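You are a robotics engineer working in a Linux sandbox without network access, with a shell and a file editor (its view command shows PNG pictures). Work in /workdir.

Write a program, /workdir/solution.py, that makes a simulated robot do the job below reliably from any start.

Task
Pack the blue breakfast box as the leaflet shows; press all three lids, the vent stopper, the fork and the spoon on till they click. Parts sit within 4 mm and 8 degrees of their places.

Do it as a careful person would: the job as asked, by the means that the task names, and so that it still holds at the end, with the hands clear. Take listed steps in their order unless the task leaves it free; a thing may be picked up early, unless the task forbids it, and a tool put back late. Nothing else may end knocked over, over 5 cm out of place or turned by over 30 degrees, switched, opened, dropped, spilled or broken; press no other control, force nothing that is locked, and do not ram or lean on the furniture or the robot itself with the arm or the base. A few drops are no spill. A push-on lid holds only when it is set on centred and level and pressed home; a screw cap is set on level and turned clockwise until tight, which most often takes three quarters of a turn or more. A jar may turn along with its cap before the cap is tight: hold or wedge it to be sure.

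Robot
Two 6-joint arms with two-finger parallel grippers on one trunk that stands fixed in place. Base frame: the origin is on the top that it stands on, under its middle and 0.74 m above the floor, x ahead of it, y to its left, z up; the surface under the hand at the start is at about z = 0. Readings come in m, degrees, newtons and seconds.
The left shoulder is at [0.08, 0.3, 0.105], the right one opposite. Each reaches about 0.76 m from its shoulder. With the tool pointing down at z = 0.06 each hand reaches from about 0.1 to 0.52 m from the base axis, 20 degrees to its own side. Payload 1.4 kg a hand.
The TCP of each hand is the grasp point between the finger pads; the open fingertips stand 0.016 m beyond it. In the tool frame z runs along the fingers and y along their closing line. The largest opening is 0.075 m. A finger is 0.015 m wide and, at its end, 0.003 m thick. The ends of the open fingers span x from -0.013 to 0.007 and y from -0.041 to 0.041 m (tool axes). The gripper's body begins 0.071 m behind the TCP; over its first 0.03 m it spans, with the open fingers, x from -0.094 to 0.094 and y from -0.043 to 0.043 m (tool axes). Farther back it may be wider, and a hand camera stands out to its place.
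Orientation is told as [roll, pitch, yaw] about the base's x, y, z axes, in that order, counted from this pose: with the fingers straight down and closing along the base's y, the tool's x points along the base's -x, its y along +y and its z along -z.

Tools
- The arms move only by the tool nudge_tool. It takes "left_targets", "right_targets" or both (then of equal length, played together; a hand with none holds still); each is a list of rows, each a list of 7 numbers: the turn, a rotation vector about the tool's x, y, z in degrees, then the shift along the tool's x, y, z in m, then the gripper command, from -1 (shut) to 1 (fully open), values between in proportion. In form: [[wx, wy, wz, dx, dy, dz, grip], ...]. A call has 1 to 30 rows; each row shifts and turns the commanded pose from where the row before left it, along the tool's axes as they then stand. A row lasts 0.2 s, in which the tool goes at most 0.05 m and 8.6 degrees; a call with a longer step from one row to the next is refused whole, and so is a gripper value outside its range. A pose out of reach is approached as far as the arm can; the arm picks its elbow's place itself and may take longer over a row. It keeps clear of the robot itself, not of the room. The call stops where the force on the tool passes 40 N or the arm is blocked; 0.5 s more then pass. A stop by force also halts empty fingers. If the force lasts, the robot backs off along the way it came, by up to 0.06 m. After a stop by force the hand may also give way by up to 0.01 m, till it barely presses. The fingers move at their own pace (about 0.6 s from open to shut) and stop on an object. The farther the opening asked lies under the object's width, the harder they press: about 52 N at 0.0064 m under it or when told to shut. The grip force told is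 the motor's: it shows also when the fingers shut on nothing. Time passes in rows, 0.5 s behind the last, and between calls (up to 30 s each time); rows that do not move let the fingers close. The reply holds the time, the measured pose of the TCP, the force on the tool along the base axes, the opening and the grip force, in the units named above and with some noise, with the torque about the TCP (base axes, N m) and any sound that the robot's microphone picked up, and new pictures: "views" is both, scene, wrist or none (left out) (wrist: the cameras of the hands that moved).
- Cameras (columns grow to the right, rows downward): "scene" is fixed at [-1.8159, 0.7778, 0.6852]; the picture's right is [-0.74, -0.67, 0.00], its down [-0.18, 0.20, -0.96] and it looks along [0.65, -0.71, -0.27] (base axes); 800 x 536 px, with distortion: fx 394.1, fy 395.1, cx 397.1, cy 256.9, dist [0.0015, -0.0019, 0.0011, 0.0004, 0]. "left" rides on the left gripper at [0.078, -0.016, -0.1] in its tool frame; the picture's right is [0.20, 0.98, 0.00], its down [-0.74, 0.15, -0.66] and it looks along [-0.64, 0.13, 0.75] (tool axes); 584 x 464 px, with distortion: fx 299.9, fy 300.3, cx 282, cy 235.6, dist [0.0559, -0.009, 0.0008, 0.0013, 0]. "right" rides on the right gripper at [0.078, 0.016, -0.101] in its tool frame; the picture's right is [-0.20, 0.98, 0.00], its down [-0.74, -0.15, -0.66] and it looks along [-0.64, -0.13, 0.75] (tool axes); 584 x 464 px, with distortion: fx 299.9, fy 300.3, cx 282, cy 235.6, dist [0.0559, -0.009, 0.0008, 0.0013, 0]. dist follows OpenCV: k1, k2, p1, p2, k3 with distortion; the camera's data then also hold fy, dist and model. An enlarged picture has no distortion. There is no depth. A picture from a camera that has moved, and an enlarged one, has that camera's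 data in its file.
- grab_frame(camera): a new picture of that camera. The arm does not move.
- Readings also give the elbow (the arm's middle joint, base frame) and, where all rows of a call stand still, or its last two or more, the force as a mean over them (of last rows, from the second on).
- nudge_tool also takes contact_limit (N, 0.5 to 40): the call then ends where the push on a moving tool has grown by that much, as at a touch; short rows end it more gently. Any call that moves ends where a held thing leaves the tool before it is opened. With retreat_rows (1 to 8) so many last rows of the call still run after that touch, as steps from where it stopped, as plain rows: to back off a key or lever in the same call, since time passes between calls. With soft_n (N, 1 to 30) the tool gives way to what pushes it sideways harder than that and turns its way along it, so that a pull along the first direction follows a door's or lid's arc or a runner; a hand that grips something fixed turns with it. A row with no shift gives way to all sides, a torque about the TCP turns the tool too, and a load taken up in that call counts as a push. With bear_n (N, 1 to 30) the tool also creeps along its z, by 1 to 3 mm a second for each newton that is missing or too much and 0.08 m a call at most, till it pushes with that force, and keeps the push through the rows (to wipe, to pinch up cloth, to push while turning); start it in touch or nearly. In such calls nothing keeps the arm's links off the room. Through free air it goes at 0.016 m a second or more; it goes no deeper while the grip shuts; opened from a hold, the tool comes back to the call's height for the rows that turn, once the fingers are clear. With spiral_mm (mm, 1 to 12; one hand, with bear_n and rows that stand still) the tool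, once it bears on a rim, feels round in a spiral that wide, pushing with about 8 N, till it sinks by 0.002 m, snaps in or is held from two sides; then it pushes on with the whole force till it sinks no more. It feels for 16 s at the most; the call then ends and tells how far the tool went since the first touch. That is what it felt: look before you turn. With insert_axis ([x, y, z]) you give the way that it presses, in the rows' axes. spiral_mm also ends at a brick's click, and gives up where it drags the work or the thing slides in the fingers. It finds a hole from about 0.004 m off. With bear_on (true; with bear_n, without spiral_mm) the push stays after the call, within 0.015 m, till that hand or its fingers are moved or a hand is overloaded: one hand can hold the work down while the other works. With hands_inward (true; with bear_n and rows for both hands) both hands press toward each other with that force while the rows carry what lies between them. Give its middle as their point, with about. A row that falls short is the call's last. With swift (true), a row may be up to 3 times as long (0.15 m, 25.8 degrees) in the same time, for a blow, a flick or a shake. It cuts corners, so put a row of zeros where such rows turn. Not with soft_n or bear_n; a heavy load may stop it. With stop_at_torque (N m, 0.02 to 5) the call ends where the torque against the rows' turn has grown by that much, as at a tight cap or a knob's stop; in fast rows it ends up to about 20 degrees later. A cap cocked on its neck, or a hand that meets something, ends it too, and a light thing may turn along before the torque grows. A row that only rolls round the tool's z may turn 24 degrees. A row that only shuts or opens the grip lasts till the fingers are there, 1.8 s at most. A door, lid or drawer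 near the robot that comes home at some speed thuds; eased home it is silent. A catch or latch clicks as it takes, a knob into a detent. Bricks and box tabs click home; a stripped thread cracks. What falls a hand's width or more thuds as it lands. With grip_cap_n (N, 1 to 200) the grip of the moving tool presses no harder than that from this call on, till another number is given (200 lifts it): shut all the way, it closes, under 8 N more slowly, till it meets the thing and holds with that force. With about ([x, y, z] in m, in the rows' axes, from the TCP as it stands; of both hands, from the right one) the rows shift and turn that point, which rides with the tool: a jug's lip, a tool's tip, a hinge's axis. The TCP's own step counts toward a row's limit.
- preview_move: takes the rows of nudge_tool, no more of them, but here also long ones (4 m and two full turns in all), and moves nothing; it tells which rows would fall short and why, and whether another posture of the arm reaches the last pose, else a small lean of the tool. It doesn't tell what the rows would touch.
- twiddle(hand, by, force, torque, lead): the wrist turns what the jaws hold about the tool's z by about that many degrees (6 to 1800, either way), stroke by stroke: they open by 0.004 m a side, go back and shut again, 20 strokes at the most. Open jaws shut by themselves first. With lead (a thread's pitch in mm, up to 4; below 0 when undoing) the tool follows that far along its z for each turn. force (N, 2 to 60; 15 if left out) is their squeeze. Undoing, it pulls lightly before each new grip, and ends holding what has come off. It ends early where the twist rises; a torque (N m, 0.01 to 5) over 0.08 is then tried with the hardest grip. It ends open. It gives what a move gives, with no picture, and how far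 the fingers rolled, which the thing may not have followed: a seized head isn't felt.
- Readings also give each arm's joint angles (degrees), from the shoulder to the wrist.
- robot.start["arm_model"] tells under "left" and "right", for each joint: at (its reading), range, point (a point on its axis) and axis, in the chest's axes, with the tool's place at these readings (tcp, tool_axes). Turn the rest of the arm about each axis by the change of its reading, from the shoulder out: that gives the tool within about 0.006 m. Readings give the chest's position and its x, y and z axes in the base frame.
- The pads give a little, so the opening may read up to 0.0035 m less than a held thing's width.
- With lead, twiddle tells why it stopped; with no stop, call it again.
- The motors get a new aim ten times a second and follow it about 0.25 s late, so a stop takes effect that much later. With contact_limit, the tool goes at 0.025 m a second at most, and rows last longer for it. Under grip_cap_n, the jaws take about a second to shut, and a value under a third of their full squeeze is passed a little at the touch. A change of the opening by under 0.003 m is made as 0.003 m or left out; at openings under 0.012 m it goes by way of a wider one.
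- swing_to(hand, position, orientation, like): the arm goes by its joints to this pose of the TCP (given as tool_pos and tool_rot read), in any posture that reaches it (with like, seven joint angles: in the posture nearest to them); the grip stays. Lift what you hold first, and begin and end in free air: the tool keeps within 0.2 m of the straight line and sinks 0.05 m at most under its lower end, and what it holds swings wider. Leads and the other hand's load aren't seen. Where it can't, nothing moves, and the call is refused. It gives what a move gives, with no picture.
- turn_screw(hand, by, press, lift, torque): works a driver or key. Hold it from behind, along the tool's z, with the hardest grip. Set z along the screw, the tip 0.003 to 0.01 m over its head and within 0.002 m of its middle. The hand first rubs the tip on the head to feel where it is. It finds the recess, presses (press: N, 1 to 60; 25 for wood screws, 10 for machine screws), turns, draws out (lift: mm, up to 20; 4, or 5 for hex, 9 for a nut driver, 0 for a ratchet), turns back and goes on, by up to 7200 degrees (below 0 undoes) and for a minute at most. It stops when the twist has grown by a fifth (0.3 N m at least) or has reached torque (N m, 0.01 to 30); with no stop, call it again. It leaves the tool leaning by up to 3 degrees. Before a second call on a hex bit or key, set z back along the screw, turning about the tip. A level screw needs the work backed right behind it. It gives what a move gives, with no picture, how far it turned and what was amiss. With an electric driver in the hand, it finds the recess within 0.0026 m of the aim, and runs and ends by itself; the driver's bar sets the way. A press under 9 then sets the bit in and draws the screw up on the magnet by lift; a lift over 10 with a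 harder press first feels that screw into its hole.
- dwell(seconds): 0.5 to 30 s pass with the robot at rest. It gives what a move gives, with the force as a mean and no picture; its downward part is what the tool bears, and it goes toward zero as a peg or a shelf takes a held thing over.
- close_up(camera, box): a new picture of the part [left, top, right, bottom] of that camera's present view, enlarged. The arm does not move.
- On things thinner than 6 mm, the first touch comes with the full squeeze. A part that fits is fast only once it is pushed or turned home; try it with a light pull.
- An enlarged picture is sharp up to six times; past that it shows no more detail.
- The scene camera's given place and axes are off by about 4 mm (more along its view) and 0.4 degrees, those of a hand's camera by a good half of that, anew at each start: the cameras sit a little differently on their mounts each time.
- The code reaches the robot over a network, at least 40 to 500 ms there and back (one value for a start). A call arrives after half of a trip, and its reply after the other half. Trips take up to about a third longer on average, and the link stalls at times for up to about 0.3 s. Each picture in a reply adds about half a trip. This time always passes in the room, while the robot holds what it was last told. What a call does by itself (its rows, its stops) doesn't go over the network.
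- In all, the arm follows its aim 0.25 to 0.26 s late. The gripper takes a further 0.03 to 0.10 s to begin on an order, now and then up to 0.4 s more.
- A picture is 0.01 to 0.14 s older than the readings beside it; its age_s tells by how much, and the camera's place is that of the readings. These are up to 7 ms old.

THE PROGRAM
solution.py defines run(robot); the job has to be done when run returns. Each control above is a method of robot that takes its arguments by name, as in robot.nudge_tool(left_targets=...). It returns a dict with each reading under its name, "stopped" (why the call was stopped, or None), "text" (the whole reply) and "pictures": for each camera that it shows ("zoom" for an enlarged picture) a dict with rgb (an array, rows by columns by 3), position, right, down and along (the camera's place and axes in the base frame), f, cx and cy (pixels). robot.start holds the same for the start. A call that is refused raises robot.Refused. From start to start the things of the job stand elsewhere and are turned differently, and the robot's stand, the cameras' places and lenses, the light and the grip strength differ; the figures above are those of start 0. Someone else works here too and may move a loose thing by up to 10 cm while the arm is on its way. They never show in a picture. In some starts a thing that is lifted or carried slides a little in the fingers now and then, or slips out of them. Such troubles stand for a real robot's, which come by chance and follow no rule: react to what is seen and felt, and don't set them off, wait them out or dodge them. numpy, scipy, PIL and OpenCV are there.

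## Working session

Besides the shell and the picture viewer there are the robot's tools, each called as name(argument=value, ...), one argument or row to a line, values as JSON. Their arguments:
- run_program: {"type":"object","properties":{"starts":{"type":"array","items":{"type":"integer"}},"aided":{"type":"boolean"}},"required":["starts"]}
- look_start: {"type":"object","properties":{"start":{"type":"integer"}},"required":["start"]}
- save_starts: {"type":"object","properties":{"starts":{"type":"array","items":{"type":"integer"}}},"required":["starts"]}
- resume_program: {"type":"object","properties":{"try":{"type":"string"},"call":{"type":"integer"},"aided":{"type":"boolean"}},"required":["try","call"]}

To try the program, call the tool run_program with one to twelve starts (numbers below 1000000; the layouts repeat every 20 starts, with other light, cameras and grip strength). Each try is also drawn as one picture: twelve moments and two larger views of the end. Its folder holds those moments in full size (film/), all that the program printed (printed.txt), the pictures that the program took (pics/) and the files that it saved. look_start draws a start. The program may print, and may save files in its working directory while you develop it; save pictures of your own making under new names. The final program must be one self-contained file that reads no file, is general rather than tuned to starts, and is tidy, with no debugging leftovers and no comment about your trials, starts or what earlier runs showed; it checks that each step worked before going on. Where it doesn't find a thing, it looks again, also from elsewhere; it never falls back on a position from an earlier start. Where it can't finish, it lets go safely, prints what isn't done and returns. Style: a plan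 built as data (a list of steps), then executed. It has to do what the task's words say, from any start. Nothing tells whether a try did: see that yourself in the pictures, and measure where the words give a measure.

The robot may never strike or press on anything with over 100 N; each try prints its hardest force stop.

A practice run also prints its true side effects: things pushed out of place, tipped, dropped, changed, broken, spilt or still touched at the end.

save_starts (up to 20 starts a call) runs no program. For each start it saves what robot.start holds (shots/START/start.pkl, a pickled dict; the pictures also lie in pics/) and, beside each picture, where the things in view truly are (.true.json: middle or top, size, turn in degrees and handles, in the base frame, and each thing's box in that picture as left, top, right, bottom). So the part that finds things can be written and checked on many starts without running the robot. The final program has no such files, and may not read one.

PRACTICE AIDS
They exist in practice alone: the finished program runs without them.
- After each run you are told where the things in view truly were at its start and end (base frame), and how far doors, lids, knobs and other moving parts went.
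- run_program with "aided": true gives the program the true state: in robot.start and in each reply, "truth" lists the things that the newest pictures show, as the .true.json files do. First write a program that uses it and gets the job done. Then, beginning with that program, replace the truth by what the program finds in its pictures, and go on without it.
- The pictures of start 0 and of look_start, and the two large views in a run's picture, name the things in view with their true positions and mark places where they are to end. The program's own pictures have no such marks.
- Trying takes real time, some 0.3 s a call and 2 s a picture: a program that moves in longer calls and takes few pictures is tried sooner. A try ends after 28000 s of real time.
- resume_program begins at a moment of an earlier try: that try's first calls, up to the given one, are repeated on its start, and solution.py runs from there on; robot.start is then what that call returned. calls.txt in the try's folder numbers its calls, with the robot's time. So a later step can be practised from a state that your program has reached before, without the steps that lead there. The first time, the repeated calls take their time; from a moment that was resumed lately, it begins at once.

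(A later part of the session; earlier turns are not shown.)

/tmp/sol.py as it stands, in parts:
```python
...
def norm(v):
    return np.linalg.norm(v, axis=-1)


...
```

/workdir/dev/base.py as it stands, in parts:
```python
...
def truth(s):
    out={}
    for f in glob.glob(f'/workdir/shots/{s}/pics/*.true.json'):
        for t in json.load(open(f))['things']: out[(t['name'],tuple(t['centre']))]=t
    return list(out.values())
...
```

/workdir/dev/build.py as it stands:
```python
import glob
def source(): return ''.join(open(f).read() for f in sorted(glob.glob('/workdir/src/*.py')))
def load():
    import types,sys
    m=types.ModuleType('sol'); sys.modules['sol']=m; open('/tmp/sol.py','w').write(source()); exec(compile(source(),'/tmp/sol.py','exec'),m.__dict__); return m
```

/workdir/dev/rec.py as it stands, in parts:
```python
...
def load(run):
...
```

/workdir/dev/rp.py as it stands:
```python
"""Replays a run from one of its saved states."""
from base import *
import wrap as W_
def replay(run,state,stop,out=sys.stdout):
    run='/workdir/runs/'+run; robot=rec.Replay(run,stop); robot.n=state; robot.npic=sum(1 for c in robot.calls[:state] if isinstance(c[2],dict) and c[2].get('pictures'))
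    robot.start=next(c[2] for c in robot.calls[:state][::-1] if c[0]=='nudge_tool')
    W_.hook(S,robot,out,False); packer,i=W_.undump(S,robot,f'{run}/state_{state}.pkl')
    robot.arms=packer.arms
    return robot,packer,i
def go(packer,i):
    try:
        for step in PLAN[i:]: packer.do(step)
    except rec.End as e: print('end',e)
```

```bash
cd /workdir; for s in 14 16 17 18 19 9; do echo "== $s"; ./lg 020_start$s | grep -E 'STEP|carry|setback|found|Error' | cut -c1-110 | tr '\n' ';' | sed 's/STEP/\nSTEP/g' | cut -c1-700; echo; done
```

```text
== 14
#34/16 
STEP long divider;#34/16 carry long divider left 1.55 False 10;#63/25 
STEP short divider;#63/25 carry short divider left 1.48 False 10;#92/34 
STEP red pot;#92/34 carry red pot left 2.42 False 10;#119/43 
STEP green pot;#119/43 carry green pot left 2.51 False 10;#148/52 
STEP red pot lid;#148/52 carry red pot lid left 2.87 False 0.000214;#156/54 setback the fingers did not get round the red pot lid;#156/54 carry red pot lid left 2.61 False 0.138;#163/56 setback the fingers did not get round the red pot lid;#163/56 carry red pot lid right 4.2 False 0.243;#171/58 setback the fingers did not get round the red pot lid;#171/58 carry red pot lid right 4.81 False 19.8;#205/67 
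STEP green pot lid;#205/67 carry green pot lid left 1.85 False 10;#262/79 
STEP first sandwich;#262/79 carry first sandwich left 5.41 True 25.4;#280/81 carry first sandwich left 1.43 False 0;#310/90 
STEP second sandwich;#310/90 carry second sandwich left 1.96 False 6.03;#319/92 setback the hand is empty;#323/94 found [396.3 435.1 12.4] 9.66;#323/94 carry second sandwich left 2.89 False 17;#353/103 
STEP box lid;#353/103 carry box lid right 5.53 True 9.99;#370/105 carry box lid right 2.54 False 10;#410/115 
STEP stopper;#410/115 carry stopper right 11.2 False 30;#418/117 setback the fingers did not get round the stopper;#418/117 carry stopper left inf False 0.0706;

== 16
#34/16 
STEP long divider;#34/16 carry long divider left 2.83 False 20;#77/31 
STEP short divider; carry = choose_carry(self.world, self.arms, thing, goals, (step.clear + 15) * MM, tried); File "/tmp/sol.py", line 1228, in choose_carry;ValueError: matmul: Input operand 0 does not have enough dimensions (has 0, gufunc core with signature (n?,k),;

== 17
#34/16 
STEP long divider;#34/16 carry long divider left 1.88 False 10;#64/25 
STEP short divider;#64/25 carry short divider right 1.39 False 10;#93/34 
STEP red pot;#93/34 carry red pot left 5.01 True 10;#103/36 setback the fingers did not get round the red pot;#103/36 carry red pot left 7.8 False 9.91;#131/45 
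STEP green pot;#131/45 carry green pot right 7.25 True 17.5;#148/47 carry green pot right 2.18 False 10;#177/56 
STEP red pot lid;#177/56 carry red pot lid left 3.98 False 6.82;#185/58 setback the fingers did not get round the red pot lid;#185/58 carry red pot lid left 5.39 False 8.93;#219/67 
STEP green pot lid;#219/67 carry green pot lid left 3.23 False 20;#271/79 
STEP first sandwich;#271/79 carry first sandwich left 1.49 False 7.51;#316/91 
STEP second sandwich;#316/91 carry second sandwich right 1.62 False 0.00358;#346/100 
STEP box lid;#346/100 carry box lid right 0.588 False 0.00499;#383/110 
STEP stopper;#383/110 carry stopper right 1.29 False 0.000524;#414/119 
STEP fork;#414/119 carry fork right 7.6 True 10;#429/121 carry fork right 0.9 False 0;#465/130 
STEP spoon;#465/130 carry spoon right 1.75 False 10;

== 18
#34/16 
STEP long divider;#34/16 carry long divider left 2.83 False 20;#62/25 
STEP short divider;#62/25 carry short divider right 2.17 False 10;#92/34 
STEP red pot;#92/34 carry red pot left 3.41 False 20;#121/43 
STEP green pot;#121/43 carry green pot right 3.74 False 10;#151/52 
STEP red pot lid;#151/52 carry red pot lid left 3.23 False 20;#184/61 
STEP green pot lid;#184/61 carry green pot lid left 3.66 True 0.00253;#199/63 carry green pot lid right 1.27 False 0;#230/72 
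STEP first sandwich;#230/72 carry first sandwich left 2.61 False 10;#260/81 
STEP second sandwich;#260/81 carry second sandwich left 4.83 False 20;#304/93 
STEP box lid;#304/93 carry box lid right 1.32 False 10;#340/103 
STEP stopper;#340/103 carry stopper right 2.12 False 9.91;#444/129 setback the stopper does not go in;#546/153 setback the stopper does not go in;#645/177 setback the stopper does not go in;#744/201 setback the stopper does not go in;#842/225 setback the stopper does not go in;#923/249 setback the stopper does not go in;#1004/273 setback the stopper does not go in;#1105/297 setback the stopper does not go in;#1207/321 setback the stopper does not go in;#1283/345 setback the stopper does not go in;#1336/369 setback the stopper does not go in;#1390/393 setback the stopper does not go in;

== 19
#34/16 
STEP long divider;#34/16 carry long divider left 3.05 False 20;#61/25 
STEP short divider;#61/25 carry short divider right 1.31 False 10;#104/40 
STEP red pot;#104/40 carry red pot left 3.64 False 20;#133/49 
STEP green pot;#133/49 carry green pot left 3.93 True 0.00195;#147/51 carry green pot right 2.29 False 10;#175/60 
STEP red pot lid;#175/60 carry red pot lid left 3.72 False 13.4;#222/72 
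STEP green pot lid;#222/72 carry green pot lid left 3.77 False 10;#258/81 
STEP first sandwich;#258/81 carry first sandwich left 1.87 False 0.00159;#285/90 
STEP second sandwich;#285/90 carry second sandwich left 2.5 False 10;#312/99 
STEP box lid;#312/99 carry box lid right 0.589 False 0.00917;#352/109 
STEP stopper;#352/109 carry stopper right 1.28 False 0.000327;#381/118 
STEP fork;#381/118 carry fork right 1.09 False 0.00133;#415/127 
STEP spoon;#415/127 carry spoon right 1.73 False 10;

== 9
#34/16 
STEP long divider;#34/16 carry long divider left 3.8 False 20;#62/25 
STEP short divider;#62/25 carry short divider right 1.29 False 10;#93/34 
STEP red pot;#93/34 carry red pot left 3.2 True 0.00198;#109/36 carry red pot right 1.7 False 0;#139/45 
STEP green pot;#139/45 carry green pot right 4.06 False 32.5;#169/54 
STEP red pot lid;#169/54 carry red pot lid left 3.98 True 0.00233;#185/56 carry red pot lid right 1.59 False 0;#223/65 
STEP green pot lid;#223/65 carry green pot lid left 3.61 True 0.00297;#238/67 carry green pot lid right 1.21 False 0;#279/76 
STEP first sandwich;#279/76 carry first sandwich left 2.52 False 10;#310/85 
STEP second sandwich;#310/85 carry second sandwich left 2.92 False 10;#337/94 
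STEP box lid;#337/94 carry box lid right 0.589 False 0.0191;#374/104 
STEP stopper;#374/104 carry stopper right 1.28 False 0.00121;#405/113 
STEP fork;#405/113 carry fork right 1.08 False 0.000528;#437/122 
STEP spoon;#437/122 carry spoon right 1.72 False 10;
```

```bash
cd /workdir; ./lg 020_start18 340 450 220
```

```text
#340/103 sight box lid [0.2 -0.2 0.1 -0.8 -1.2 0.4] m0.94 s727
#340/103 STEP stopper
#340/103 carry stopper right 2.12 False 9.91
 .341 r n24 [165.8 -437 86.9] F [1 -2 2] w74.9 g0 
#342/104 sight stopper [-1.4 -1.5 -0.4 1.4 0.7 0.1] m0.82 s115
 .343 r n6 [165.8 -434.3 47.9] F [1 0 1] w31 g0 
#344/105 sight stopper [-3.8 0.1 -0.7 0.2 -0.5 -0.1] m0.83 s115
 .345 r n2 cont=15 [169.3 -434.2 38.9] F [0 -3 2] w31 g0 
 .346 r n3 cont=15 [167.1 -435.1 25.4] F [1 1 2] w31 g0 
#346/105 down -0.139 [-0.1 0 -0.1 -0.2 -0.6 0.1]
 .347 r n1 grip=200 [167.3 -435.1 25.3] F [-0 2 0] w16.5 g52 
 .348 r n1 grip=200 [167.3 -435.1 25.3] F [0 2 -1] w16.3 g52 
 .349 r n6 [166.1 -433.3 85.5] F [-0 -2 -2] w16.3 g52 
 .351 r n51 [303.5 -128 116.9] F [-3 -2 -1] w16.3 g52 
 .352 l n15 [321.4 114.8 172.4] F [4 1 1] w74.9 g0 
#353/106 sight box lid [0.1 -0.2 -0.1 1.3 -0.6 -0.5] m0.92 s500
#354/107 watcher box lid [-0.2 -0.5 0.2 0.7 2.2 -0.9] m0.89 s954
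#354/107 held stopper [0 -1.1 0 0 0 0.2] m0.63 s99
#354/107 slid? [0 -1.1 0 0 0 0.2] m0.63 s99
#354/107 sight box lid [0 -0.1 0 0 0 -0.2] m0.91 s1453
#354/107 at est(73.5 -3.6 102.6 0) true(75.6 -0.3 102 0 t74)
 .355 r n3 cont=15 [306.2 -129.8 107 ] F [2 2 2] w16.3 g52 
 .356 r n3 cont=15 [303 -129.3 94 ] F [2 1 1] w16.3 g52 
#357/108 sight box lid [0 -0.1 -0.2 0.7 -0.8 0.3] m0.92 s466
#358/109 watcher box lid [-0.2 -0.6 0 1.5 1.3 -0.7] m0.92 s925
#358/109 held stopper [0 -0.9 0 0.2 0 0.1] m0.64 s99
#358/109 slid? [0 -0.9 0 0.2 0 0.1] m0.64 s99
#358/109 sight box lid [0 0 0 0 0 0] m0.92 s1390
#358/109 at est(73.9 -4.1 79.5 0) true(75.6 -0.3 79 0 t72)
 .359 r n1 cont=15 [304.4 -129.7 89.6] F [0 0 -1] w16.3 g53 
 .360 r n1 cont=15 [305.8 -131 87.7] F [3 2 1] w16.3 g52 
 .361 r n2 cont=15 [305 -130.7 81.6] F [1 -1 6] w16.3 g52 
#362/110 sight box lid [0 0 0.1 -0.2 0 -0.5] m0.89 s455
#363/111 watcher box lid [-0.2 -0.7 0.1 1.4 1.2 -1.2] m0.90 s896
#363/111 held stopper [0 0 0 0 0 0] m0.64 s87
#363/111 sight box lid [0 0 0 0 0 -0.1] m0.89 s1350
#363/111 at est(74 -1.6 67.9 0) true(75.7 2 67 0 t71)
#363/111 down 0.0485 3.35 3.33
 .364 r n2 [304.8 -132.4 80.9] F [-2 1 5] w16.3 g52 
#364/111 press 10 [-0.2 0.1 0.1 -1.8 -0.5 0.3]
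 .365 r n2 [304.6 -131.8 80.3] F [-2 -1 12] w16.3 g52 
#365/111 press 15 [0.1 0.1 0.1 -1.3 -0.6 1]
 .366 r n2 [303.3 -132.1 79.8] F [-2 -1 14] w16.3 g52 
#366/111 press 20 [0.5 0.6 0.1 -1.5 -1.9 1.4]
 .367 r n2 [302.9 -131.7 78.8] F [1 -2 20] w16.3 g52 
#367/111 press 25 [0.6 0.7 0.1 -1.3 -2.3 2.5]
 .368 r n2 [302 -131.9 77.3] F [2 -3 21] w16.3 g52 
#368/111 press 30 [0.9 0.5 0.2 -1.6 -3.3 3.9]
 .369 r n2 [301.4 -132.5 77 ] F [0 -1 20] w16.3 g52 
#369/111 press 35 [1 0.4 0.3 -2.2 -4 4.1]
 .370 r n2 [300.6 -132.5 75.1] F [0 -2 20] w16.3 g52 
#370/111 press 40 [1.4 0.3 0.4 -2.5 -4.8 5.9]
 .371 r n2 [300.1 -133 74.2] F [1 -1 28] w16.3 g52 
#371/111 press 45 [1.6 0.2 0.5 -3.1 -5.4 6.7]
 .372 r n2 [299.8 -133.1 73.8] F [1 -1 31] w16.3 g52 
#372/111 press 50 [1.7 0.2 0.5 -3.2 -5.8 7.1]
 .373 r n2 [299.5 -133.2 72.5] F [-2 -4 32] w16.3 g52 
#373/111 press 55 [1.8 0.1 0.5 -3.6 -6.1 8.3]
 .374 r n2 [299.5 -133.6 71.2] F [3 -2 33] w16.3 g52 
#374/111 press 60 [1.7 -0.6 0.6 -4.2 -6.2 9.5]
 .375 r n2 [299.3 -134.1 69.9] F [-2 -3 36] w16.3 g52 
#375/111 press 65 [1.9 -0.7 0.6 -4.9 -6.5 10.7]
 .376 r n2 [299.4 -134.6 69.4] F [-2 0 38] w16.3 g52 
#376/111 press 70 [1.9 -0.6 0.6 -5.5 -6.5 11.1]
 .377 r n2 [303.9 -131.3 76.8] F [-0 -6 13] w16.3 g52 
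#377/111 pressed False [0.3 2 0.8 -0.9 -1.1 1.2]
 .378 r n4 [299.1 -134.4 105.5] F [3 2 -1] w16.3 g52 
#379/112 sight box lid [-0.1 0 0 -0.6 0.9 0.5] m0.92 s489
#380/113 watcher box lid [-0.2 -0.8 0.3 1.2 1.8 -0.7] m0.94 s949
#380/113 held stopper [0 -1.3 0 -0.3 -0.1 -2.6] m0.39 s93
#380/113 slid? [0.1 -7.7 0 1.9 -0.1 -3.2] m0.58 s103
#380/113 sight box lid [0 0 0 0 0 -0.1] m0.94 s1438
#380/113 at est(81.2 -4.8 95 0) true(81.8 -1.9 94 0 t59)
 .381 r n1 cont=15 [305.5 -130.4 103 ] F [-2 0 1] w16.3 g52 
 .382 r n3 cont=15 [305.2 -131.5 88.3] F [-1 1 1] w16.3 g52 
#383/114 sight box lid [0 0 -0.3 1.3 -1.1 0] m0.88 s478
#384/115 watcher box lid [-0.9 0.4 -0.7 4.2 9.6 2.1] m0.75 s947
#384/115 held stopper [0 0 0 0.6 0.3 -0.9] m0.55 s103
#384/115 slid? [0 0 0 0.6 0.3 -0.9] m0.55 s103
#384/115 sight box lid [0.1 0 0 0 0 -0.3] m0.80 s1426
#384/115 at est(73.4 -1.5 79.4 0) true(74.8 1.6 77 0 t52)
 .385 r n1 cont=15 [304.4 -131.5 83.9] F [-0 1 1] w16.3 g52 
 .386 r n1 cont=15 [306.3 -132.1 81.2] F [-0 1 2] w16.3 g51 
 .387 r n2 cont=15 [304.4 -131 77.9] F [2 -2 7] w16.3 g52 
 .388 r n2 [304.1 -130.4 78.5] F [-0 -1 -1] w16.3 g52 
#389/116 sight box lid [0 0.1 0.2 -0.7 1.7 0.3] m0.85 s469
#390/117 watcher box lid [-0.2 -0.8 0.2 1.7 2 -0.9] m0.94 s894
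#390/117 held stopper [0 0 0 0 0 0] m0.55 s95
#390/117 sight box lid [0 0 0 0 0 0] m0.91 s1362
#390/117 at est(73.9 -1.9 69.3 0) true(75.2 0.7 68 0 t51)
#390/117 down 0.329 4.82 4.78
 .391 r n2 [303.8 -132.1 77 ] F [-2 -0 6] w16.3 g52 
#391/117 press 10 [0.2 -0.5 0.1 -2 -0.6 0.8]
 .392 r n2 [302.9 -131.8 76.7] F [3 -3 10] w16.3 g52 
#392/117 press 15 [0.2 -0.4 0.5 -1.7 -1.5 1.2]
 .393 r n2 [302.7 -131.9 76 ] F [-1 -4 16] w16.3 g52 
#393/117 press 20 [0.6 -0.5 0.5 -2 -1.7 1.8]
 .394 r n2 [302.3 -131.8 75.5] F [1 -5 20] w16.3 g52 
#394/117 press 25 [0.3 -0.6 0.4 -2.1 -2.1 2.3]
 .395 r n2 [301.5 -132.1 75 ] F [1 -4 20] w16.3 g52 
#395/117 press 30 [0.6 -0.8 0.3 -2.4 -3 2.7]
 .396 r n2 [300.3 -132.6 73.8] F [1 -2 21] w16.3 g52 
#396/117 press 35 [0.8 -0.8 0.3 -3.1 -4.3 3.7]
 .397 r n2 [299.6 -133.2 71.5] F [0 -2 22] w16.3 g52 
#397/117 press 40 [1.3 -0.9 0.5 -4.3 -5.1 5.6]
 .398 r n2 [299.1 -133.7 70.6] F [2 0 24] w16.3 g52 
#398/117 press 45 [1.2 -0.9 0.5 -5 -5.7 6.3]
 .399 r n2 [298.7 -133.5 70.1] F [2 -1 28] w16.3 g52 
#399/117 press 50 [1.5 -1 0.6 -5 -6.1 6.8]
 .400 r n2 [298.4 -133.7 70 ] F [2 -0 28] w16.3 g52 
#400/117 press 55 [1.4 -1 0.7 -5.2 -6.5 6.9]
 .401 r n2 [297.9 -134 69.2] F [0 -0 33] w16.3 g52 
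#401/117 press 60 [1.4 -1.1 0.6 -5.6 -7 7.5]
 .402 r n2 [297.9 -133.2 67.9] F [0 -2 34] w16.6 g52 
#402/117 press 65 [1.5 -1.1 0.8 -5.3 -7 9]
 .403 r n2 [297.8 -133.4 67.6] F [0 -0 35] w16.6 g52 
#403/117 press 70 [1.6 -1.2 0.9 -5.6 -7.1 9.2]
 .404 r n2 [301.1 -124.7 75.3] F [-0 -4 8] w16.6 g52 
#404/117 pressed False [-0.2 2 0.6 6 -2.6 0.6]
 .405 r n3 [296.2 -129.3 103 ] F [-0 -1 -0] w16.6 g52 
#406/118 sight box lid [0 0 -0.7 -1.7 5.8 0.2] m0.90 s483
#407/119 watcher box lid [-0.2 -0.8 0.2 1.3 2.2 -0.6] m0.94 s947
#407/119 held stopper [0 -0.2 0 0.4 -0.2 -0.5] m0.64 s109
#407/119 slid? [0 -0.2 0 0.4 -0.2 -0.5] m0.64 s109
#407/119 sight box lid [0 0 0 0 0 -0.1] m0.93 s1432
#407/119 at est(81 -5.3 94.4 0) true(82.7 -2.3 93 0 t58)
 .408 r n1 cont=15 [302.2 -125.2 100.5] F [-3 -0 0] w16.6 g52 
 .409 r n3 cont=15 [303.5 -124.6 88 ] F [-0 -1 1] w16.6 g52 
#410/120 sight box lid [0 0 -0.1 0.4 -0.3 -0.2] m0.89 s478
#411/121 watcher box lid [-0.2 -0.8 0.1 1.8 1.9 -0.8] m0.86 s916
#411/121 held stopper [0 1.3 0 0.1 0.1 -0.5] m0.60 s108
#411/121 slid? [0 1.3 0 0.1 0.1 -0.5] m0.60 s108
#411/121 sight box lid [0 0 0 0 0 -0.1] m0.87 s1394
#411/121 at est(73.3 -0.6 80 0) true(75.2 2 78 0 t57)
 .412 r n1 cont=15 [301.8 -123.3 83.5] F [-0 -2 -1] w16.6 g52 
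 .413 r n1 cont=15 [303 -124.1 81.7] F [-1 -1 -0] w16.6 g52 
 .414 r n2 cont=15 [301.9 -124 76.1] F [2 -2 9] w16.6 g52 
 .415 r n2 [302.2 -124.5 77 ] F [-1 1 1] w16.6 g52 
#416/122 sight box lid [0 0 0 -0.1 -0.1 0.3] m0.84 s460
#417/123 watcher box lid [-0.2 -0.8 0.1 1.7 1.7 -0.7] m0.90 s892
#417/123 held stopper [0 0.1 0 0 0 0] m0.61 s97
#417/123 sight box lid [0 0 0 0 0 -0.1] m0.88 s1352
#417/123 at est(73.8 -1.7 68.7 0) true(75.6 1.1 67 0 t57)
#417/123 down 0.332 4.21 4.16
 .418 r n2 [302.1 -125.6 75.6] F [-2 -1 8] w16.6 g52 
#418/123 press 10 [0 -0.3 0.1 -1.5 -0.3 1]
 .419 r n2 [301.6 -125.7 75.2] F [-2 -0 11] w16.6 g52 
#419/123 press 15 [0.1 -0.3 0.2 -1.6 -0.8 1.3]
 .420 r n2 [301.2 -126 74.8] F [0 0 12] w16.6 g52 
#420/123 press 20 [0.3 0.2 0.5 -2 -1.3 1.6]
 .421 r n2 [300.2 -125.6 74.2] F [2 -3 16] w16.6 g52 
#421/123 press 25 [0.3 0.1 0.5 -1.7 -2.2 2.3]
 .422 r n2 [299.5 -125.8 73.8] F [2 -2 20] w16.6 g52 
#422/123 press 30 [0.6 0 0.4 -1.9 -3 2.6]
 .423 r n2 [298.6 -128 71.3] F [1 0 21] w16.6 g52 
#423/123 press 35 [0.7 0 0.6 -4.7 -4.2 4.2]
 .424 r n2 [297.9 -127.5 69.5] F [0 -0 22] w16.6 g52 
#424/123 press 40 [1.1 -0.1 0.7 -4.8 -4.9 6.1]
 .425 r n2 [297.9 -128 68.7] F [0 -0 26] w16.6 g52 
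#425/123 press 45 [1.3 -0.2 0.7 -5.5 -5 6.7]
 .426 r n2 [296.8 -127.5 68.4] F [2 0 30] w16.6 g52 
#426/123 press 50 [1.1 -0.1 0.4 -5 -6 7.1]
 .427 r n2 [296.8 -127.8 67.9] F [-2 -0 31] w16.6 g53 
#427/123 press 55 [1.3 -0.1 0.7 -5.4 -6.1 7.5]
 .428 r n2 [296.3 -127.6 67.6] F [-2 -2 33] w16.6 g52 
#428/123 press 60 [1.4 -0.2 0.8 -5.3 -6.6 7.9]
 .429 r n2 [300 -118.8 76.4] F [-1 -4 9] w16.6 g52 row 2 (right hand): passed its limit at 42 N (the readings are from af 
 .430 r n2 [299.9 -119 76.2] F [-2 -2 9] w16.6 g52 
#430/123 pressed False [0.3 4.5 0.8 6.4 -1.6 -1.5]
 .431 r n3 [297.3 -125.2 102.1] F [-0 -1 -2] w16.6 g53 
#432/124 sight box lid [0 0 0.1 -0.7 0.5 -0.6] m0.91 s484
#433/125 watcher box lid [-0.2 -0.7 0.3 0.8 2.1 -1.5] m0.93 s948
#433/125 held stopper [0 1.5 0 0.2 0.1 -0.7] m0.65 s110
#433/125 slid? [0 1.5 0 0.2 0.1 -0.7] m0.65 s110
#433/125 sight box lid [0 0 0 0 0 -0.2] m0.92 s1431
#433/125 at est(76.3 -5.5 95.7 0) true(78.7 -3 93 0 t58)
 .434 r n1 cont=15 [302 -125.5 100.4] F [1 -1 -0] w16.6 g52 
 .435 r n4 cont=15 [301.9 -122.7 85.2] F [0 0 2] w16.6 g52 
#436/126 sight box lid [0 0 0 0.3 0.2 0.8] m0.88 s470
#437/127 watcher box lid [-0.2 -0.7 0.2 1.1 2.3 -1] m0.94 s916
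#437/127 held stopper [0 0.5 0 -0.1 0 0] m0.59 s106
#437/127 slid? [0 0.5 0 -0.1 0 0] m0.59 s106
#437/127 sight box lid [0 0 0 0 0 0] m0.92 s1386
#437/127 at est(73.1 -2 77.6 0) true(74.7 0.6 75 0 t61)
 .438 r n1 cont=15 [301.5 -122.7 83.4] F [1 -1 1] w16.6 g52 
 .439 r n1 cont=15 [302.3 -124 80.4] F [-3 -0 0] w16.6 g52 
 .440 r n2 cont=15 [301.4 -121.9 75.8] F [1 -2 10] w16.6 g52 
 .441 r n2 [301.3 -121.5 76.9] F [2 0 2] w16.6 g52 
#442/128 sight box lid [0 0 0 0.1 -0.3 0] m0.85 s465
#443/129 watcher box lid [-0.2 -0.7 0.3 1.1 2 -1] m0.88 s893
#443/129 held stopper [0 0 0 0 0 0] m0.61 s95
#443/129 sight box lid [0 0 0 0 0 -0.1] m0.87 s1358
#443/129 at est(71.8 -3.2 69.4 0) true(73.8 0.2 67 0 t60)
#443/129 down 2.87 4.86 4.77
 .444 r n3 [301.6 -121.3 109.8] F [0 -0 -2] w16.6 g52 
#444/129 setback the stopper does not go in
 .445 l n14 [169.8 531.1 218.2] F [-2 -2 -4] w74.9 g0 
 .446 r n1 [301.6 -124 112.5] F [0 -1 -2] w16.6 g52 
 .447 l n14 [316 112.7 174.8] F [1 1 1] w74.9 g0 
#448/130 sight box lid [-0.1 0 0 -0.2 0.2 0.2] m0.92 s500
#449/131 watcher box lid [-0.3 -0.8 0.2 0.6 2.5 -0.3] m0.94 s948
#449/131 held stopper [0 1 0 -0.2 0 0.1] m0.59 s102
#449/131 slid? [0 1 0 -0.2 0 0.1] m0.59 s102
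#449/131 sight box lid [0 0 0 0 0 -0.1] m0.94 s1448
#449/131 at est(74.3 -1.9 104.5 0) true(76.5 1.5 102 0 t62)
 .450 r n3 cont=15 [301.7 -123.1 102 ] F [0 -0 2] w16.6 g52 
```

```bash
cd /workdir; ./lg 020_start14 148 180 260; ./lg 020_start14 410 420 260
```

```text
#148/52 sight box [-0.2 0.1 -0.5 -2 1.1 -1.1] m1.00 s420
#148/52 sight green pot [0 0 0 1.2 -0.4 0.1] m1.00 s101
#148/52 seated [0 0 0 0.6 -1 0.1] est(58 31.7 22 0) true(57.9 30.7 22 0 t0)
#148/52 STEP red pot lid
#148/52 carry red pot lid left 2.87 False 0.000214
 .150 l n39 [90.2 183.6 78.5] F [0 -3 2] w75 g0 
#151/53 sight red pot lid [-0.1 0 0 1.9 -1.4 0.7] m0.88 s249
 .152 l n6 [90.8 181.7 71.9] F [1 0 1] w63.1 g0 {'left hand out of reach, approached as far as the arm can': "row 2 (row 2: the arm would meet the robot's body; short by 0.006 m and 0 degrees)"}
#153/54 sight red pot lid [-0.1 0 0 0.5 -0.1 0.3] m0.87 s249
 .154 l n9 cont=15 [91.1 181.7 72 ] F [0 -0 -1] w56.9 g0 {'left hand out of reach, approached as far as the arm can': "row 1 (row 1: the arm would meet the robot's body; short by 0.005 m and 0 degrees)"}
 .155 l n2 [91.1 182.2 112.4] F [-0 1 -2] w56.9 g0 
#155/54 down 92.2 [0.4 -0.4 0 -1.1 -1.8 -92.2]
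 .156 l n3 [91.8 180.1 141.8] F [-2 2 -2] w56.9 g0 
#156/54 setback the fingers did not get round the red pot lid
#156/54 carry red pot lid left 2.61 False 0.138
 .157 l n17 [85.5 173 83.2] F [-1 1 -1] w75 g0 
#158/55 sight red pot lid [0 -0.1 0.2 0.4 2.2 0.2] m0.94 s254
 .159 l n6 [86.3 175 74.8] F [1 -0 2] w62 g0 {'left hand out of reach, approached as far as the arm can': "row 2 (row 2: the arm would meet the robot's body; short by 0.006 m and 0 degrees)"}
#160/56 sight red pot lid [0 -0.1 0 0 -0.2 0.3] m0.95 s249
 .161 l n9 cont=15 [86 174.8 74.1] F [0 0 -1] w50.1 g0 {'left hand out of reach, approached as far as the arm can': "row 1 (row 1: the arm would meet the robot's body; short by 0.004 m and 0 degrees)"}
 .162 l n2 [88.2 172.9 114.6] F [-1 1 -2] w50.1 g0 
#162/56 down 92.1 [0 0.3 -0.6 -2.5 -0.2 -92.1]
 .163 l n3 [88 173.8 143.8] F [-1 2 -2] w50.1 g0 
#163/56 setback the fingers did not get round the red pot lid
#163/56 carry red pot lid right 4.2 False 0.243
 .164 l n25 [169 532 219.6] F [-2 -2 -3] w50.1 g0 
 .165 r n29 [75.8 166.9 88.4] F [-1 -7 -2] w75 g0 
#166/57 sight red pot lid [0 0 -0.1 -1.6 0.6 -0.8] m0.96 s250
 .167 r n6 [71.5 167.3 74.6] F [1 2 1] w51 g0 {'right hand out of reach, approached as far as the arm can': "row 3 (row 3: the arm would meet the robot's body; short by 0.007 m and 0 degrees)"}
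#168/58 sight red pot lid [0 0 -0.2 -2.4 0 -0.3] m0.99 s249
 .169 r n8 cont=15 [71.5 167.3 74.6] F [0 2 1] w51 g0 {'right hand out of reach, approached as far as the arm can': "row 1 (row 1: the arm would meet the robot's body; short by 0.006 m and 0 degrees)"}
 .170 r n2 [73 167.3 111.1] F [-1 -4 -2] w51 g0 
#170/58 down 84.2 [0 0.2 -0.4 -4.3 1 -84.2]
 .171 r n2 [73.4 169.5 130.4] F [1 7 2] w51 g0 
#171/58 setback the fingers did not get round the red pot lid
#171/58 carry red pot lid right 4.81 False 19.8
 .172 r n25 [67.1 162.3 87.6] F [0 7 2] w75 g0 
#173/59 sight red pot lid [0 0 0 -0.5 1.3 0.1] m0.93 s224
 .174 r n6 [65.2 166.5 43.3] F [1 0 2] w61 g0 
#175/60 sight red pot lid [0 0 0 -0.2 -0.1 -0.5] m0.91 s206
 .176 r n2 cont=15 [65.6 164.6 36.3] F [1 3 1] w61 g0 
 .177 r n2 cont=15 [65.4 164.8 29.2] F [1 0 2] w61 g0 
#177/60 down 2.46 [0.2 -0.3 -0.1 -0.7 0 -2.4]
 .178 r n1 grip=200 [65.3 165.6 29 ] F [-0 -4 -1] w47.1 g53 
 .179 r n1 grip=200 [65.3 165.7 29 ] F [0 -3 0] w47.1 g53 
 .180 r n6 [65.2 165.7 87.1] F [1 -2 -1] w47.1 g53 
#410/115 sight box lid [0 0 0 0.9 -1.1 0.8] m0.95 s773
#410/115 STEP stopper
#410/115 carry stopper right 11.2 False 30
 .412 r n23 [103.4 -171.7 80.4] F [-0 0 1] w74.9 g0 
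#413/116 sight stopper [0 0 0 4.6 3.3 0.2] m0.98 s113
 .414 r n6 [105.3 -172.1 78.6] F [-1 1 0] w29.6 g0 {'right hand out of reach, approached as far as the arm can': "row 1 (row 1: the arm would meet the robot's body; short by 0.008 m and 0 degrees)"}
#415/117 sight stopper [0 0 0 0.5 -0.4 0.1] m0.97 s113
 .416 r n10 cont=15 [110.4 -168 47.1] F [0 1 2] w29.6 g0 {'right hand out of reach, approached as far as the arm can': "row 8 (row 8: the arm would meet the robot's body; short by 0.004 m and 0 degrees)"}
 .417 r n2 [110.8 -166.8 61.5] F [-0 -0 -1] w29.6 g0 
#417/117 down 41.5 [0 0.1 0 20.5 -2.4 -36.1]
 .418 r n6 [109.7 -165.9 121.3] F [2 -1 -2] w29.6 g0 
#418/117 setback the fingers did not get round the stopper
#418/117 carry stopper left inf False 0.0706
```

```bash
cd /workdir; cat dev/sh.py dev/ov.py; ./py - <<'EOF'
from base import *
for s in range(20):
    T=truth(s); print(s,[(t['name'][-12:],t['tilt'],[round(1000*x) for x in t['centre']]) for t in T if 'stopper' in t['name'] or (t['tilt']>3 and 'napkin' not in t['name'] and 'leaflet' not in t['name'])])
EOF
./py sh.py 020_start18 104 105 106 107
```

```text
"""sh.py run n1 n2 ... : shows the program's pictures (numbers as in the log, from 1)"""
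import sys,glob,cv2,numpy as np
run=sys.argv[1]; fs=sorted(glob.glob(f'/workdir/runs/{run}/pics/*zoom.png'))
import rec,pickle
fs=fs[int('zoom' in pickle.load(open(f'/workdir/runs/{run}/calls.pkl','rb'))['pictures']):]
ims=[]
for a in sys.argv[2:]:
    im=cv2.imread(fs[int(a)-1]); im=cv2.resize(im,(584,464),interpolation=cv2.INTER_AREA); cv2.putText(im,a,(8,24),0,0.8,(0,255,255),2); ims.append(im)
c=3 if len(ims)>4 else 2
while len(ims)%c: ims.append(ims[0]*0)
out=np.vstack([np.hstack(ims[i:i+c]) for i in range(0,len(ims),c)])
if out.shape[1]>1500: out=cv2.resize(out,None,fx=1500/out.shape[1],fy=1500/out.shape[1],interpolation=cv2.INTER_AREA)
cv2.imwrite('/workdir/v/a.png',out)
"""ov.py run state size pic... : overlays (cropped) the result of the last fit that used each picture"""
from rp import *
run,state,size=sys.argv[1],int(sys.argv[2]),int(sys.argv[3]); pics=[int(a) for a in sys.argv[4:]]
robot,packer,i=replay(run,state,None,open('/tmp/ov.log','w'))
fit0=S.fit; last={}; look0=S.Arm.look
def look(a,*x):
    v=look0(a,*x); v.n=robot.npic; return v
S.Arm.look=look
def fit_(views,guesses,screens=(),reach=0.01,loose=(),hand=True):
    fit0(views,guesses,screens,reach,loose,hand); g=guesses[0 if os.environ.get("BIG") else -1]
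    for v in views:
        if v.n in pics and not (g.doubt[1]>9*DEG) and (v.n not in last or (g.shape.radius>=last[v.n][0] if os.environ.get("BIG") else g.shape.radius<=last[v.n][0])):
            crop=apply(g.pose@shift(*g.shape.middle),(g.shape.corners-g.shape.middle)*1.5)
            last[v.n]=(g.shape.radius,draw(v,[(x.shape,x.pose) for x in guesses],size,crop,v.hand()+list(screens)),g.match)
    if robot.npic>max(pics)+1: raise rec.End('')
S.fit=fit_
go(packer,i)
print({n:round(x[2],2) for n,x in last.items()}); save(grid([x[1] for x in last.values()],1500//size))
0 [('ted sandwich', 12, [501, 359, 24])]Traceback (most recent call last):
  File "<stdin>", line 3, in <module>
KeyError: 'tilt'
```

View /workdir/v/a.png

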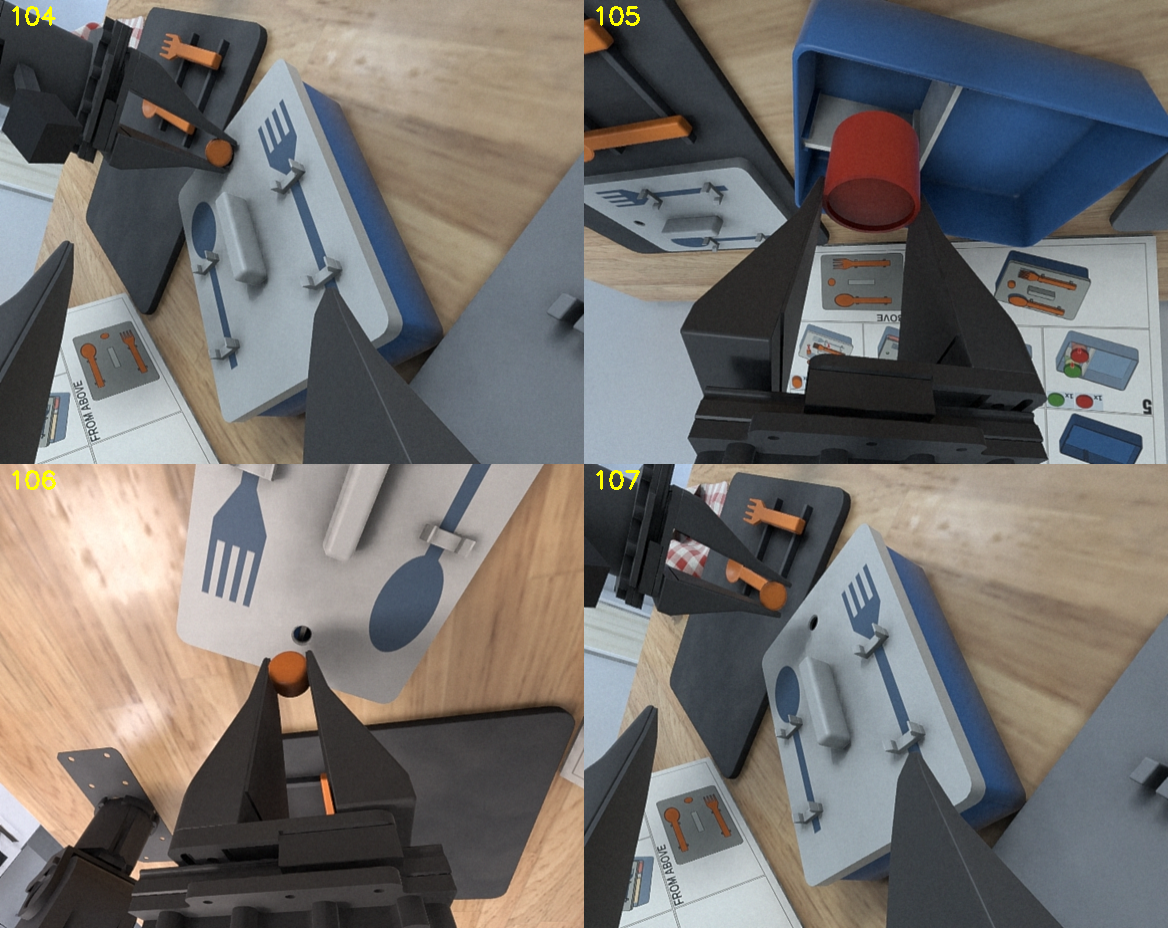

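```bash
cd /workdir; sed -i "s#fs=sorted(glob.glob(f'/workdir/runs/{run}/pics/\*zoom.png'))#fs=sorted(glob.glob(f'/workdir/runs/{run}/pics/*zoom.png'),key=lambda f:int(f.split('/')[-1].split('_')[0]))#" dev/sh.py; ./py - <<'EOF'
from base import *
import collections
for s in range(20):
    T=truth(s)
    for r in glob.glob(f'/workdir/runs/0*_start{s}/calls.pkl'):
        st,calls=rec.load(os.path.dirname(r))
        if st['t']>1: continue
        for n,k,x in calls[:34]:
            if isinstance(x,dict):
                for t in x.get('truth') or []:
                    if all(t['name']!=u['name'] or norm(np.subtract(t['centre'],u['centre']))>0.01 for u in T): T.append(t)
    print(s,[(t['name'][-13:],t.get('tilt'),[round(1000*x) for x in t['centre']]) for t in T if 'stopper' in t['name'] or (t.get('tilt',0)>3 and 'napkin' not in t['name'] and 'leaflet' not in t['name'])])
EOF
./py sh.py 020_start18 104 105 108 109
```

```text
0 [('sted sandwich', 12, [501, 359, 24]), (' vent stopper', 0, [163, -280, 9])]
1 [('green dip pot', 90, [240, 146, 21]), ('sted sandwich', 10, [519, 322, 21]), (' vent stopper', 0, [204, -87, 9])]
2 [(' vent stopper', 0, [155, -386, 9])]
3 [('green dip pot', 90, [382, 473, 21]), ('red pot lid', 16, [131, 182, 12]), (' vent stopper', 0, [131, -120, 9])]
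4 [(' vent stopper', 0, [446, -73, 9])]
5 [('sted sandwich', 9, [334, 400, 23]), (' vent stopper', 0, [186, -492, 19])]
6 [('sted sandwich', 10, [461, 559, 23]), (' vent stopper', 0, [96, 22, 9])]
7 [(' vent stopper', 0, [165, -153, 9])]
8 [('green dip pot', 25, [385, 397, 24]), ('sted sandwich', 17, [220, 391, 25]), ('red pot lid', 15, [189, 91, 11]), (' vent stopper', 0, [186, -411, 19])]
9 [('green dip pot', 23, [310, 72, 24]), (' vent stopper', 0, [244, -443, 19])]
10 [('green dip pot', 18, [175, 222, 23]), ('red pot lid', 14, [196, 132, 11]), (' vent stopper', 0, [145, -188, 9])]
11 [(' vent stopper', 0, [213, -495, 19])]
12 [('sted sandwich', 12, [349, 490, 25]), (' vent stopper', 0, [331, -343, 19])]
13 [(' vent stopper', 0, [212, 31, 9])]
14 [('sted sandwich', 13, [450, 311, 24]), ('sted sandwich', 11, [376, 444, 24]), (' vent stopper', 0, [131, -173, 19])]
15 [('green dip pot', 18, [453, 504, 23]), ('red pot lid', 23, [191, 280, 14])]
16 [('green dip pot', 17, [175, 103, 23]), ('red pot lid', 20, [285, 391, 13]), (' vent stopper', 0, [165, -237, 9])]
17 [('green dip pot', 18, [125, 207, 23]), ('sted sandwich', 8, [297, 404, 23]), (' vent stopper', 0, [159, -177, 19])]
18 [(' vent stopper', 92, [176, -429, 9])]
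19 [('red pot lid', 18, [503, 238, 13]), (' vent stopper', 0, [154, -143, 9])]
```

View /workdir/v/a.png

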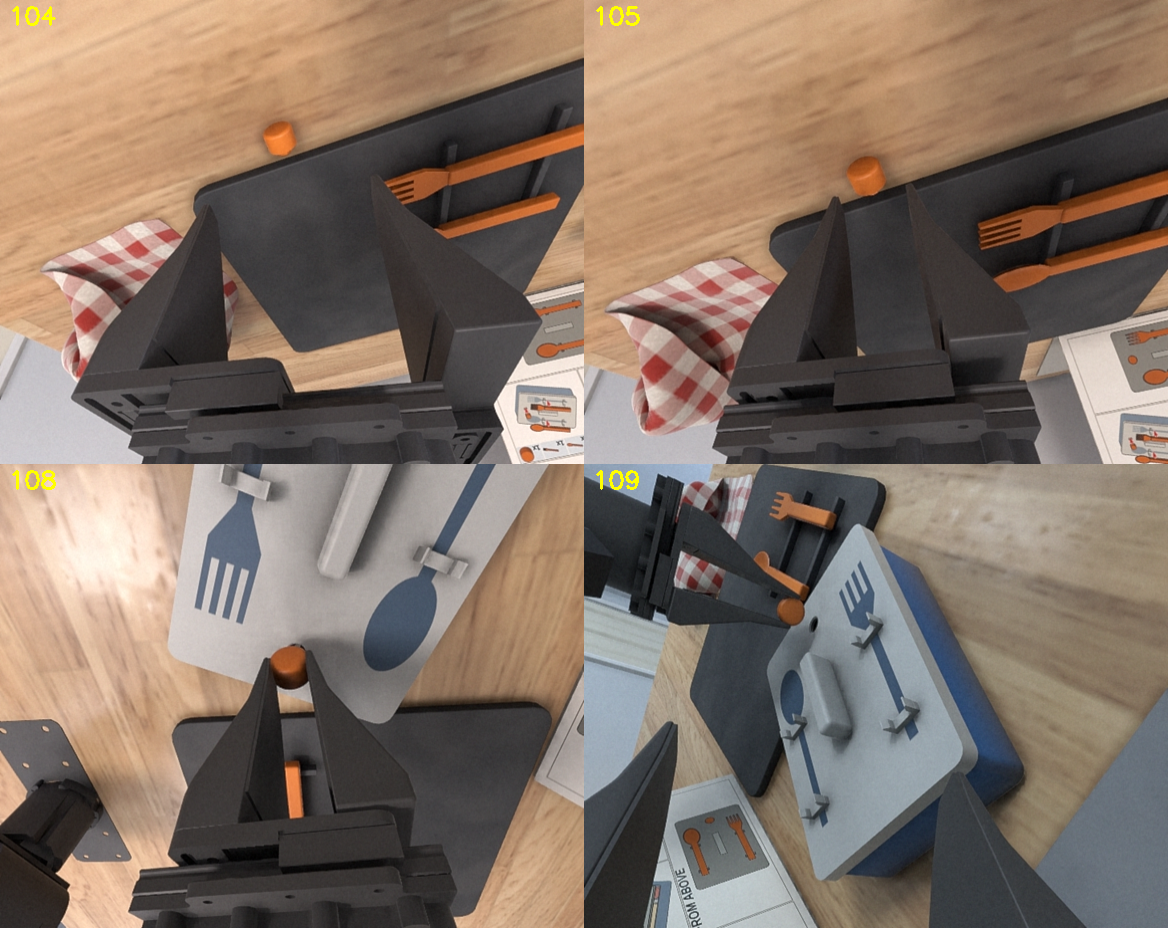

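```bash
cd /workdir; ls runs | tr '\n' ' '; echo; for r in runs/0{09,1,2}*; do [ -f $r/log.txt ] && awk -v r=$r '/STEP/{st=$3" "$4" "$5} /left the tool|hand is empty|found/{print r, st, substr($0,1,130)}' $r/log.txt; done | cut -c6-220
```

```text
002_start1 003_start7 004_start7 005_start12 005_start7 006_start7 007_start7 008_start0 008_start1 008_start10 008_start13 008_start15 008_start2 008_start3 008_start4 008_start5 008_start6 008_start8 008_start9 009_start13 009_start2 010_start13 010_start2 011_start0 011_start2 011_start8 012_start0 012_start8 013_start0 013_start8 014_start0 014_start8 015_start0 016_start1 016_start2 016_start3 016_start4 016_start5 016_start6 017_start0 018_start10 018_start11 018_start12 018_start13 018_start6 018_start7 018_start8 018_start9 019_start6 020_start14 020_start16 020_start17 020_start18 020_start19 020_start9 
010_start13     .106 t182 l n35  [337.1 237.2 188. ] F [ 2. -1.  2.] w18.1 g0 stopped in row 6 (left hand): the held thing left the tool; the c
010_start13  #106/33 setback stopped in row 6 (left hand): the held thing left the tool; the commanded pose is now the measured one
010_start13  #114/35 found [490.8 232.8   5.4]
011_start0 green pot t237 #113/35 found [ 79.4 135.3  -0.1]
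011_start2 second sandwich t416 #248/65 found [184.5   5.5   8.2]
011_start2 second sandwich t416 #265/69 found [183.5  10.3   9.8]
011_start2 box lid t494    .394 r n20  [ 269.3 -411.7  208.1] F [ 2. -0.  1.] w0.0 g40 row 15 (right hand): the held thing left the tool; the commanded po
011_start2 box lid t494 #394/116 setback stopped in row 15 (right hand): the held thing left the tool; the commanded pose is now the measured one
011_start2 box lid t494 #403/118 found [ 280.  -396.5   13.9]
011_start2 stopper t776  #439/125 found [ 289.1 -405.6   17.4]
011_start2 stopper t776  #468/131 found [ 291.6 -417.3   13.9]
013_start0 red pot lid #170/58 found [301.6 -44.1   0.2] 0.0187
013_start0 red pot lid #179/62 found [301.9 -44.3   0.3] 0.0145
013_start0 red pot lid #188/66 found [299.6 -55.6   4.2] 0.127
013_start0 red pot lid #202/72 found [301.9 -44.8   0.3] 0.0124
013_start0 red pot lid #211/76 found [301.9 -43.9   0.3] 0.0124
013_start0 red pot lid #220/80 found [301.8 -43.7   0. ] 0.0112
013_start0 red pot lid #229/84 found [301.5 -44.1   0.2] 0.0159
013_start0 red pot lid #240/89 found [300.3 -44.6   0.1] 0.0309
013_start0 red pot lid #250/93 found [300.9 -45.5   0.3] 0.0274
013_start0 red pot lid #263/99 found [301.6 -45.4  -0.1] 0.0102
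014_start8 first sandwich  #229/72 setback the hand is empty
014_start8 first sandwich  #236/74 found [266.  -11.7  30.1] 34.4
014_start8 first sandwich  #251/78 setback the hand is empty
014_start8 first sandwich  #274/88 found [ 386.8 -125.6   -0.1] 0.0142
014_start8 first sandwich  #290/95 found [394.8 -82.9  36.6] 8.07
014_start8 first sandwich  #304/99 found [412.1 -83.9  -0.1] 0.000774
014_start8 box lid  #405/128 found [ 390.9 -349.8   10. ] 0.014
016_start1 green pot  #127/46 found [246.6 146.4  26.8] 97.9
016_start2 red pot  #104/38 found [255.2 207.1  10. ] 0.000791
016_start2 second sandwich     .273 r n1 grip=6 [165.3   9.7  42.3] F [ 0. -1.  1.] w37.0 g4 row 1 (right hand): the held thing left the tool; the commanded p
016_start3 green pot  #123/46 found [380.3 477.4  10.1] 79.2
016_start4 short divider  #92/35 found [341.2  30.   -4.3] 0.679
016_start4 short divider  #114/43 found [339.3  30.6  -3.7] 0.697
016_start4 short divider  #136/51 found [336.3  27.8  -0.2] 0.00998
016_start4 short divider  #158/59 found [339.   30.9  -4.1] 0.676
016_start4 second sandwich     .404 l n1 grip=6 [458.8 369.3  45.6] F [0. 1. 0.] w37.3 g5 row 1 (left hand): the held thing left the tool; the commanded pose 
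016_start5 first sandwich     .293 r n1 grip=6 [319.2 -27.6  46.6] F [1. 0. 1.] w38.1 g3 row 1 (right hand): the held thing left the tool; the commanded pose
016_start5 second sandwich     .310 l n1 grip=6 [336.9 389.8  48.2] F [-0. -0.  0.] w36.4 g4 row 1 (left hand): the held thing left the tool; the commanded po
018_start10 red pot lid #180/60 found [119.6 121.7  -0. ] 2.78e-05
018_start10 second sandwich     .283 l n1 grip=6 [340.8 354.1  45.4] F [-1. -0. -0.] w36.7 g5 row 1 (left hand): the held thing left the tool; the commanded po
018_start11 first sandwich     .278 r n1 grip=6 [323.9 -28.2  45.7] F [4. 2. 1.] w36.8 g5 row 1 (right hand): the held thing left the tool; the commanded pose
018_start11 second sandwich     .294 l n1 grip=6 [275.8 370.3  43.5] F [-0. -0. -1.] w37.6 g3 row 1 (left hand): the held thing left the tool; the commanded po
018_start12 second sandwich     .270 l n1 grip=6 [484.4 317.8  47.9] F [ 0. -0. -1.] w37.6 g3 row 1 (left hand): the held thing left the tool; the commanded po
018_start12 second sandwich     .297 l n1 grip=6 [365.9  90.6  42.1] F [ 1. -1.  1.] w36.7 g4 row 1 (left hand): the held thing left the tool; the commanded po
018_start13 red pot  #101/36 setback the hand is empty
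018_start13 red pot  #105/38 found [263.7 462.3  10.2] 0.0019
018_start13 second sandwich     .277 l n1 grip=6 [194.9 217.6  39.5] F [-0.  0.  1.] w37.4 g5 row 1 (left hand): the held thing left the tool; the commanded po
018_start6 first sandwich     .224 l n1 grip=6 [465.8 549.5  42.7] F [-1.  0. -0.] w37.6 g1 row 1 (left hand): the held thing left the tool; the commanded po
018_start6 first sandwich  #225/72 setback the hand is empty
018_start6 first sandwich  #229/74 found [481.4 559.5   9.1] 10.7
018_start6 first sandwich  #236/77 found [481.7 560.    8. ] 10.7
018_start6 first sandwich  #243/80 found [481.4 560.2   9.2] 10.7
018_start6 first sandwich  #250/83 found [481.7 560.3   6.4] 9.75
018_start6 first sandwich  #257/86 found [482.1 560.4   5.8] 9.32
018_start6 first sandwich  #264/89 found [481.6 560.2   6.9] 9.55
018_start6 first sandwich  #271/92 found [481.7 560.2   9. ] 11.1
018_start6 first sandwich  #278/95 found [481.7 560.    8.5] 10.6
018_start6 first sandwich  #285/98 found [482.2 560.9   3.9] 9.71
018_start6 first sandwich  #292/101 found [482.5 559.7   6.5] 10.5
018_start6 first sandwich  #299/104 found [481.9 560.3   7.4] 10.1
018_start7 second sandwich     .253 l n1 grip=6 [406.7 294.5  48.5] F [-0.  0. -0.] w36.5 g6 row 1 (left hand): the held thing left the tool; the commanded po
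018_start8 green pot lid #197/64 found [243.2 246.4  13.5] 12.6
018_start8 first sandwich     .251 l n1 grip=6 [486.1 193.6  55.4] F [-4.  0. -1.] w36.7 g4 row 1 (left hand): the held thing left the tool; the commanded po
018_start8 first sandwich     .281 r n1 grip=6 [280.9 -31.5  44.3] F [-0. -2. -1.] w37.4 g3 row 1 (right hand): the held thing left the tool; the commanded p
018_start8 second sandwich     .297 l n1 grip=6 [219.1 415.3  48.5] F [0. 1. 1.] w36.5 g5 row 1 (left hand): the held thing left the tool; the commanded pose 
018_start9 green pot lid #234/67 setback the hand is empty
018_start9 green pot lid #240/69 found [176.   -3.9  -0.1] 0.000545
019_start6 first sandwich  #9/2 setback the hand is empty
019_start6 first sandwich  #13/4 found [482.3 562.6   8.8] 9.16
019_start6 first sandwich  #27/8 found [487.1 564.8   9.2] 8.31
019_start6 first sandwich  #41/12 found [494.5 567.    0.2] 0.00584
019_start6 first sandwich  #50/14 setback the hand is empty
019_start6 first sandwich  #54/16 found [495.6 571.4   6.5] 7.4
019_start6 first sandwich  #62/19 found [549.8 584.1   0.2] 0.00316
020_start14 first sandwich     .288 l n1 grip=3.5 [257.4 289.3  49. ] F [ 1. -0.  2.] w36.1 g6 row 1 (left hand): the held thing left the tool; the commanded 
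020_start14 second sandwich  #319/92 setback the hand is empty
020_start14 second sandwich  #323/94 found [396.3 435.1  12.4] 9.66
020_start17 second sandwich     .326 r n1 grip=3.5 [ 79.7 140.4  46.2] F [0. 1. 1.] w37.2 g4 row 1 (right hand): the held thing left the tool; the commanded po
020_start18 first sandwich     .239 l n1 grip=3.5 [468.5 380.6  46.7] F [-5. -0. -1.] w36.8 g5 row 1 (left hand): the held thing left the tool; the commanded 
020_start19 second sandwich     .293 l n1 grip=3.5 [268.6 380.1  49.9] F [-0. -1.  1.] w36.6 g5 row 1 (left hand): the held thing left the tool; the commanded 
020_start9 first sandwich     .287 l n1 grip=3.5 [340.1 306.   49.5] F [1. 0. 1.] w36.9 g4 row 1 (left hand): the held thing left the tool; the commanded pos
020_start9 second sandwich     .318 l n1 grip=3.5 [138.6 146.9  44.6] F [1. 0. 1.] w37.2 g4 row 1 (left hand): the held thing left the tool; the commanded pos
```

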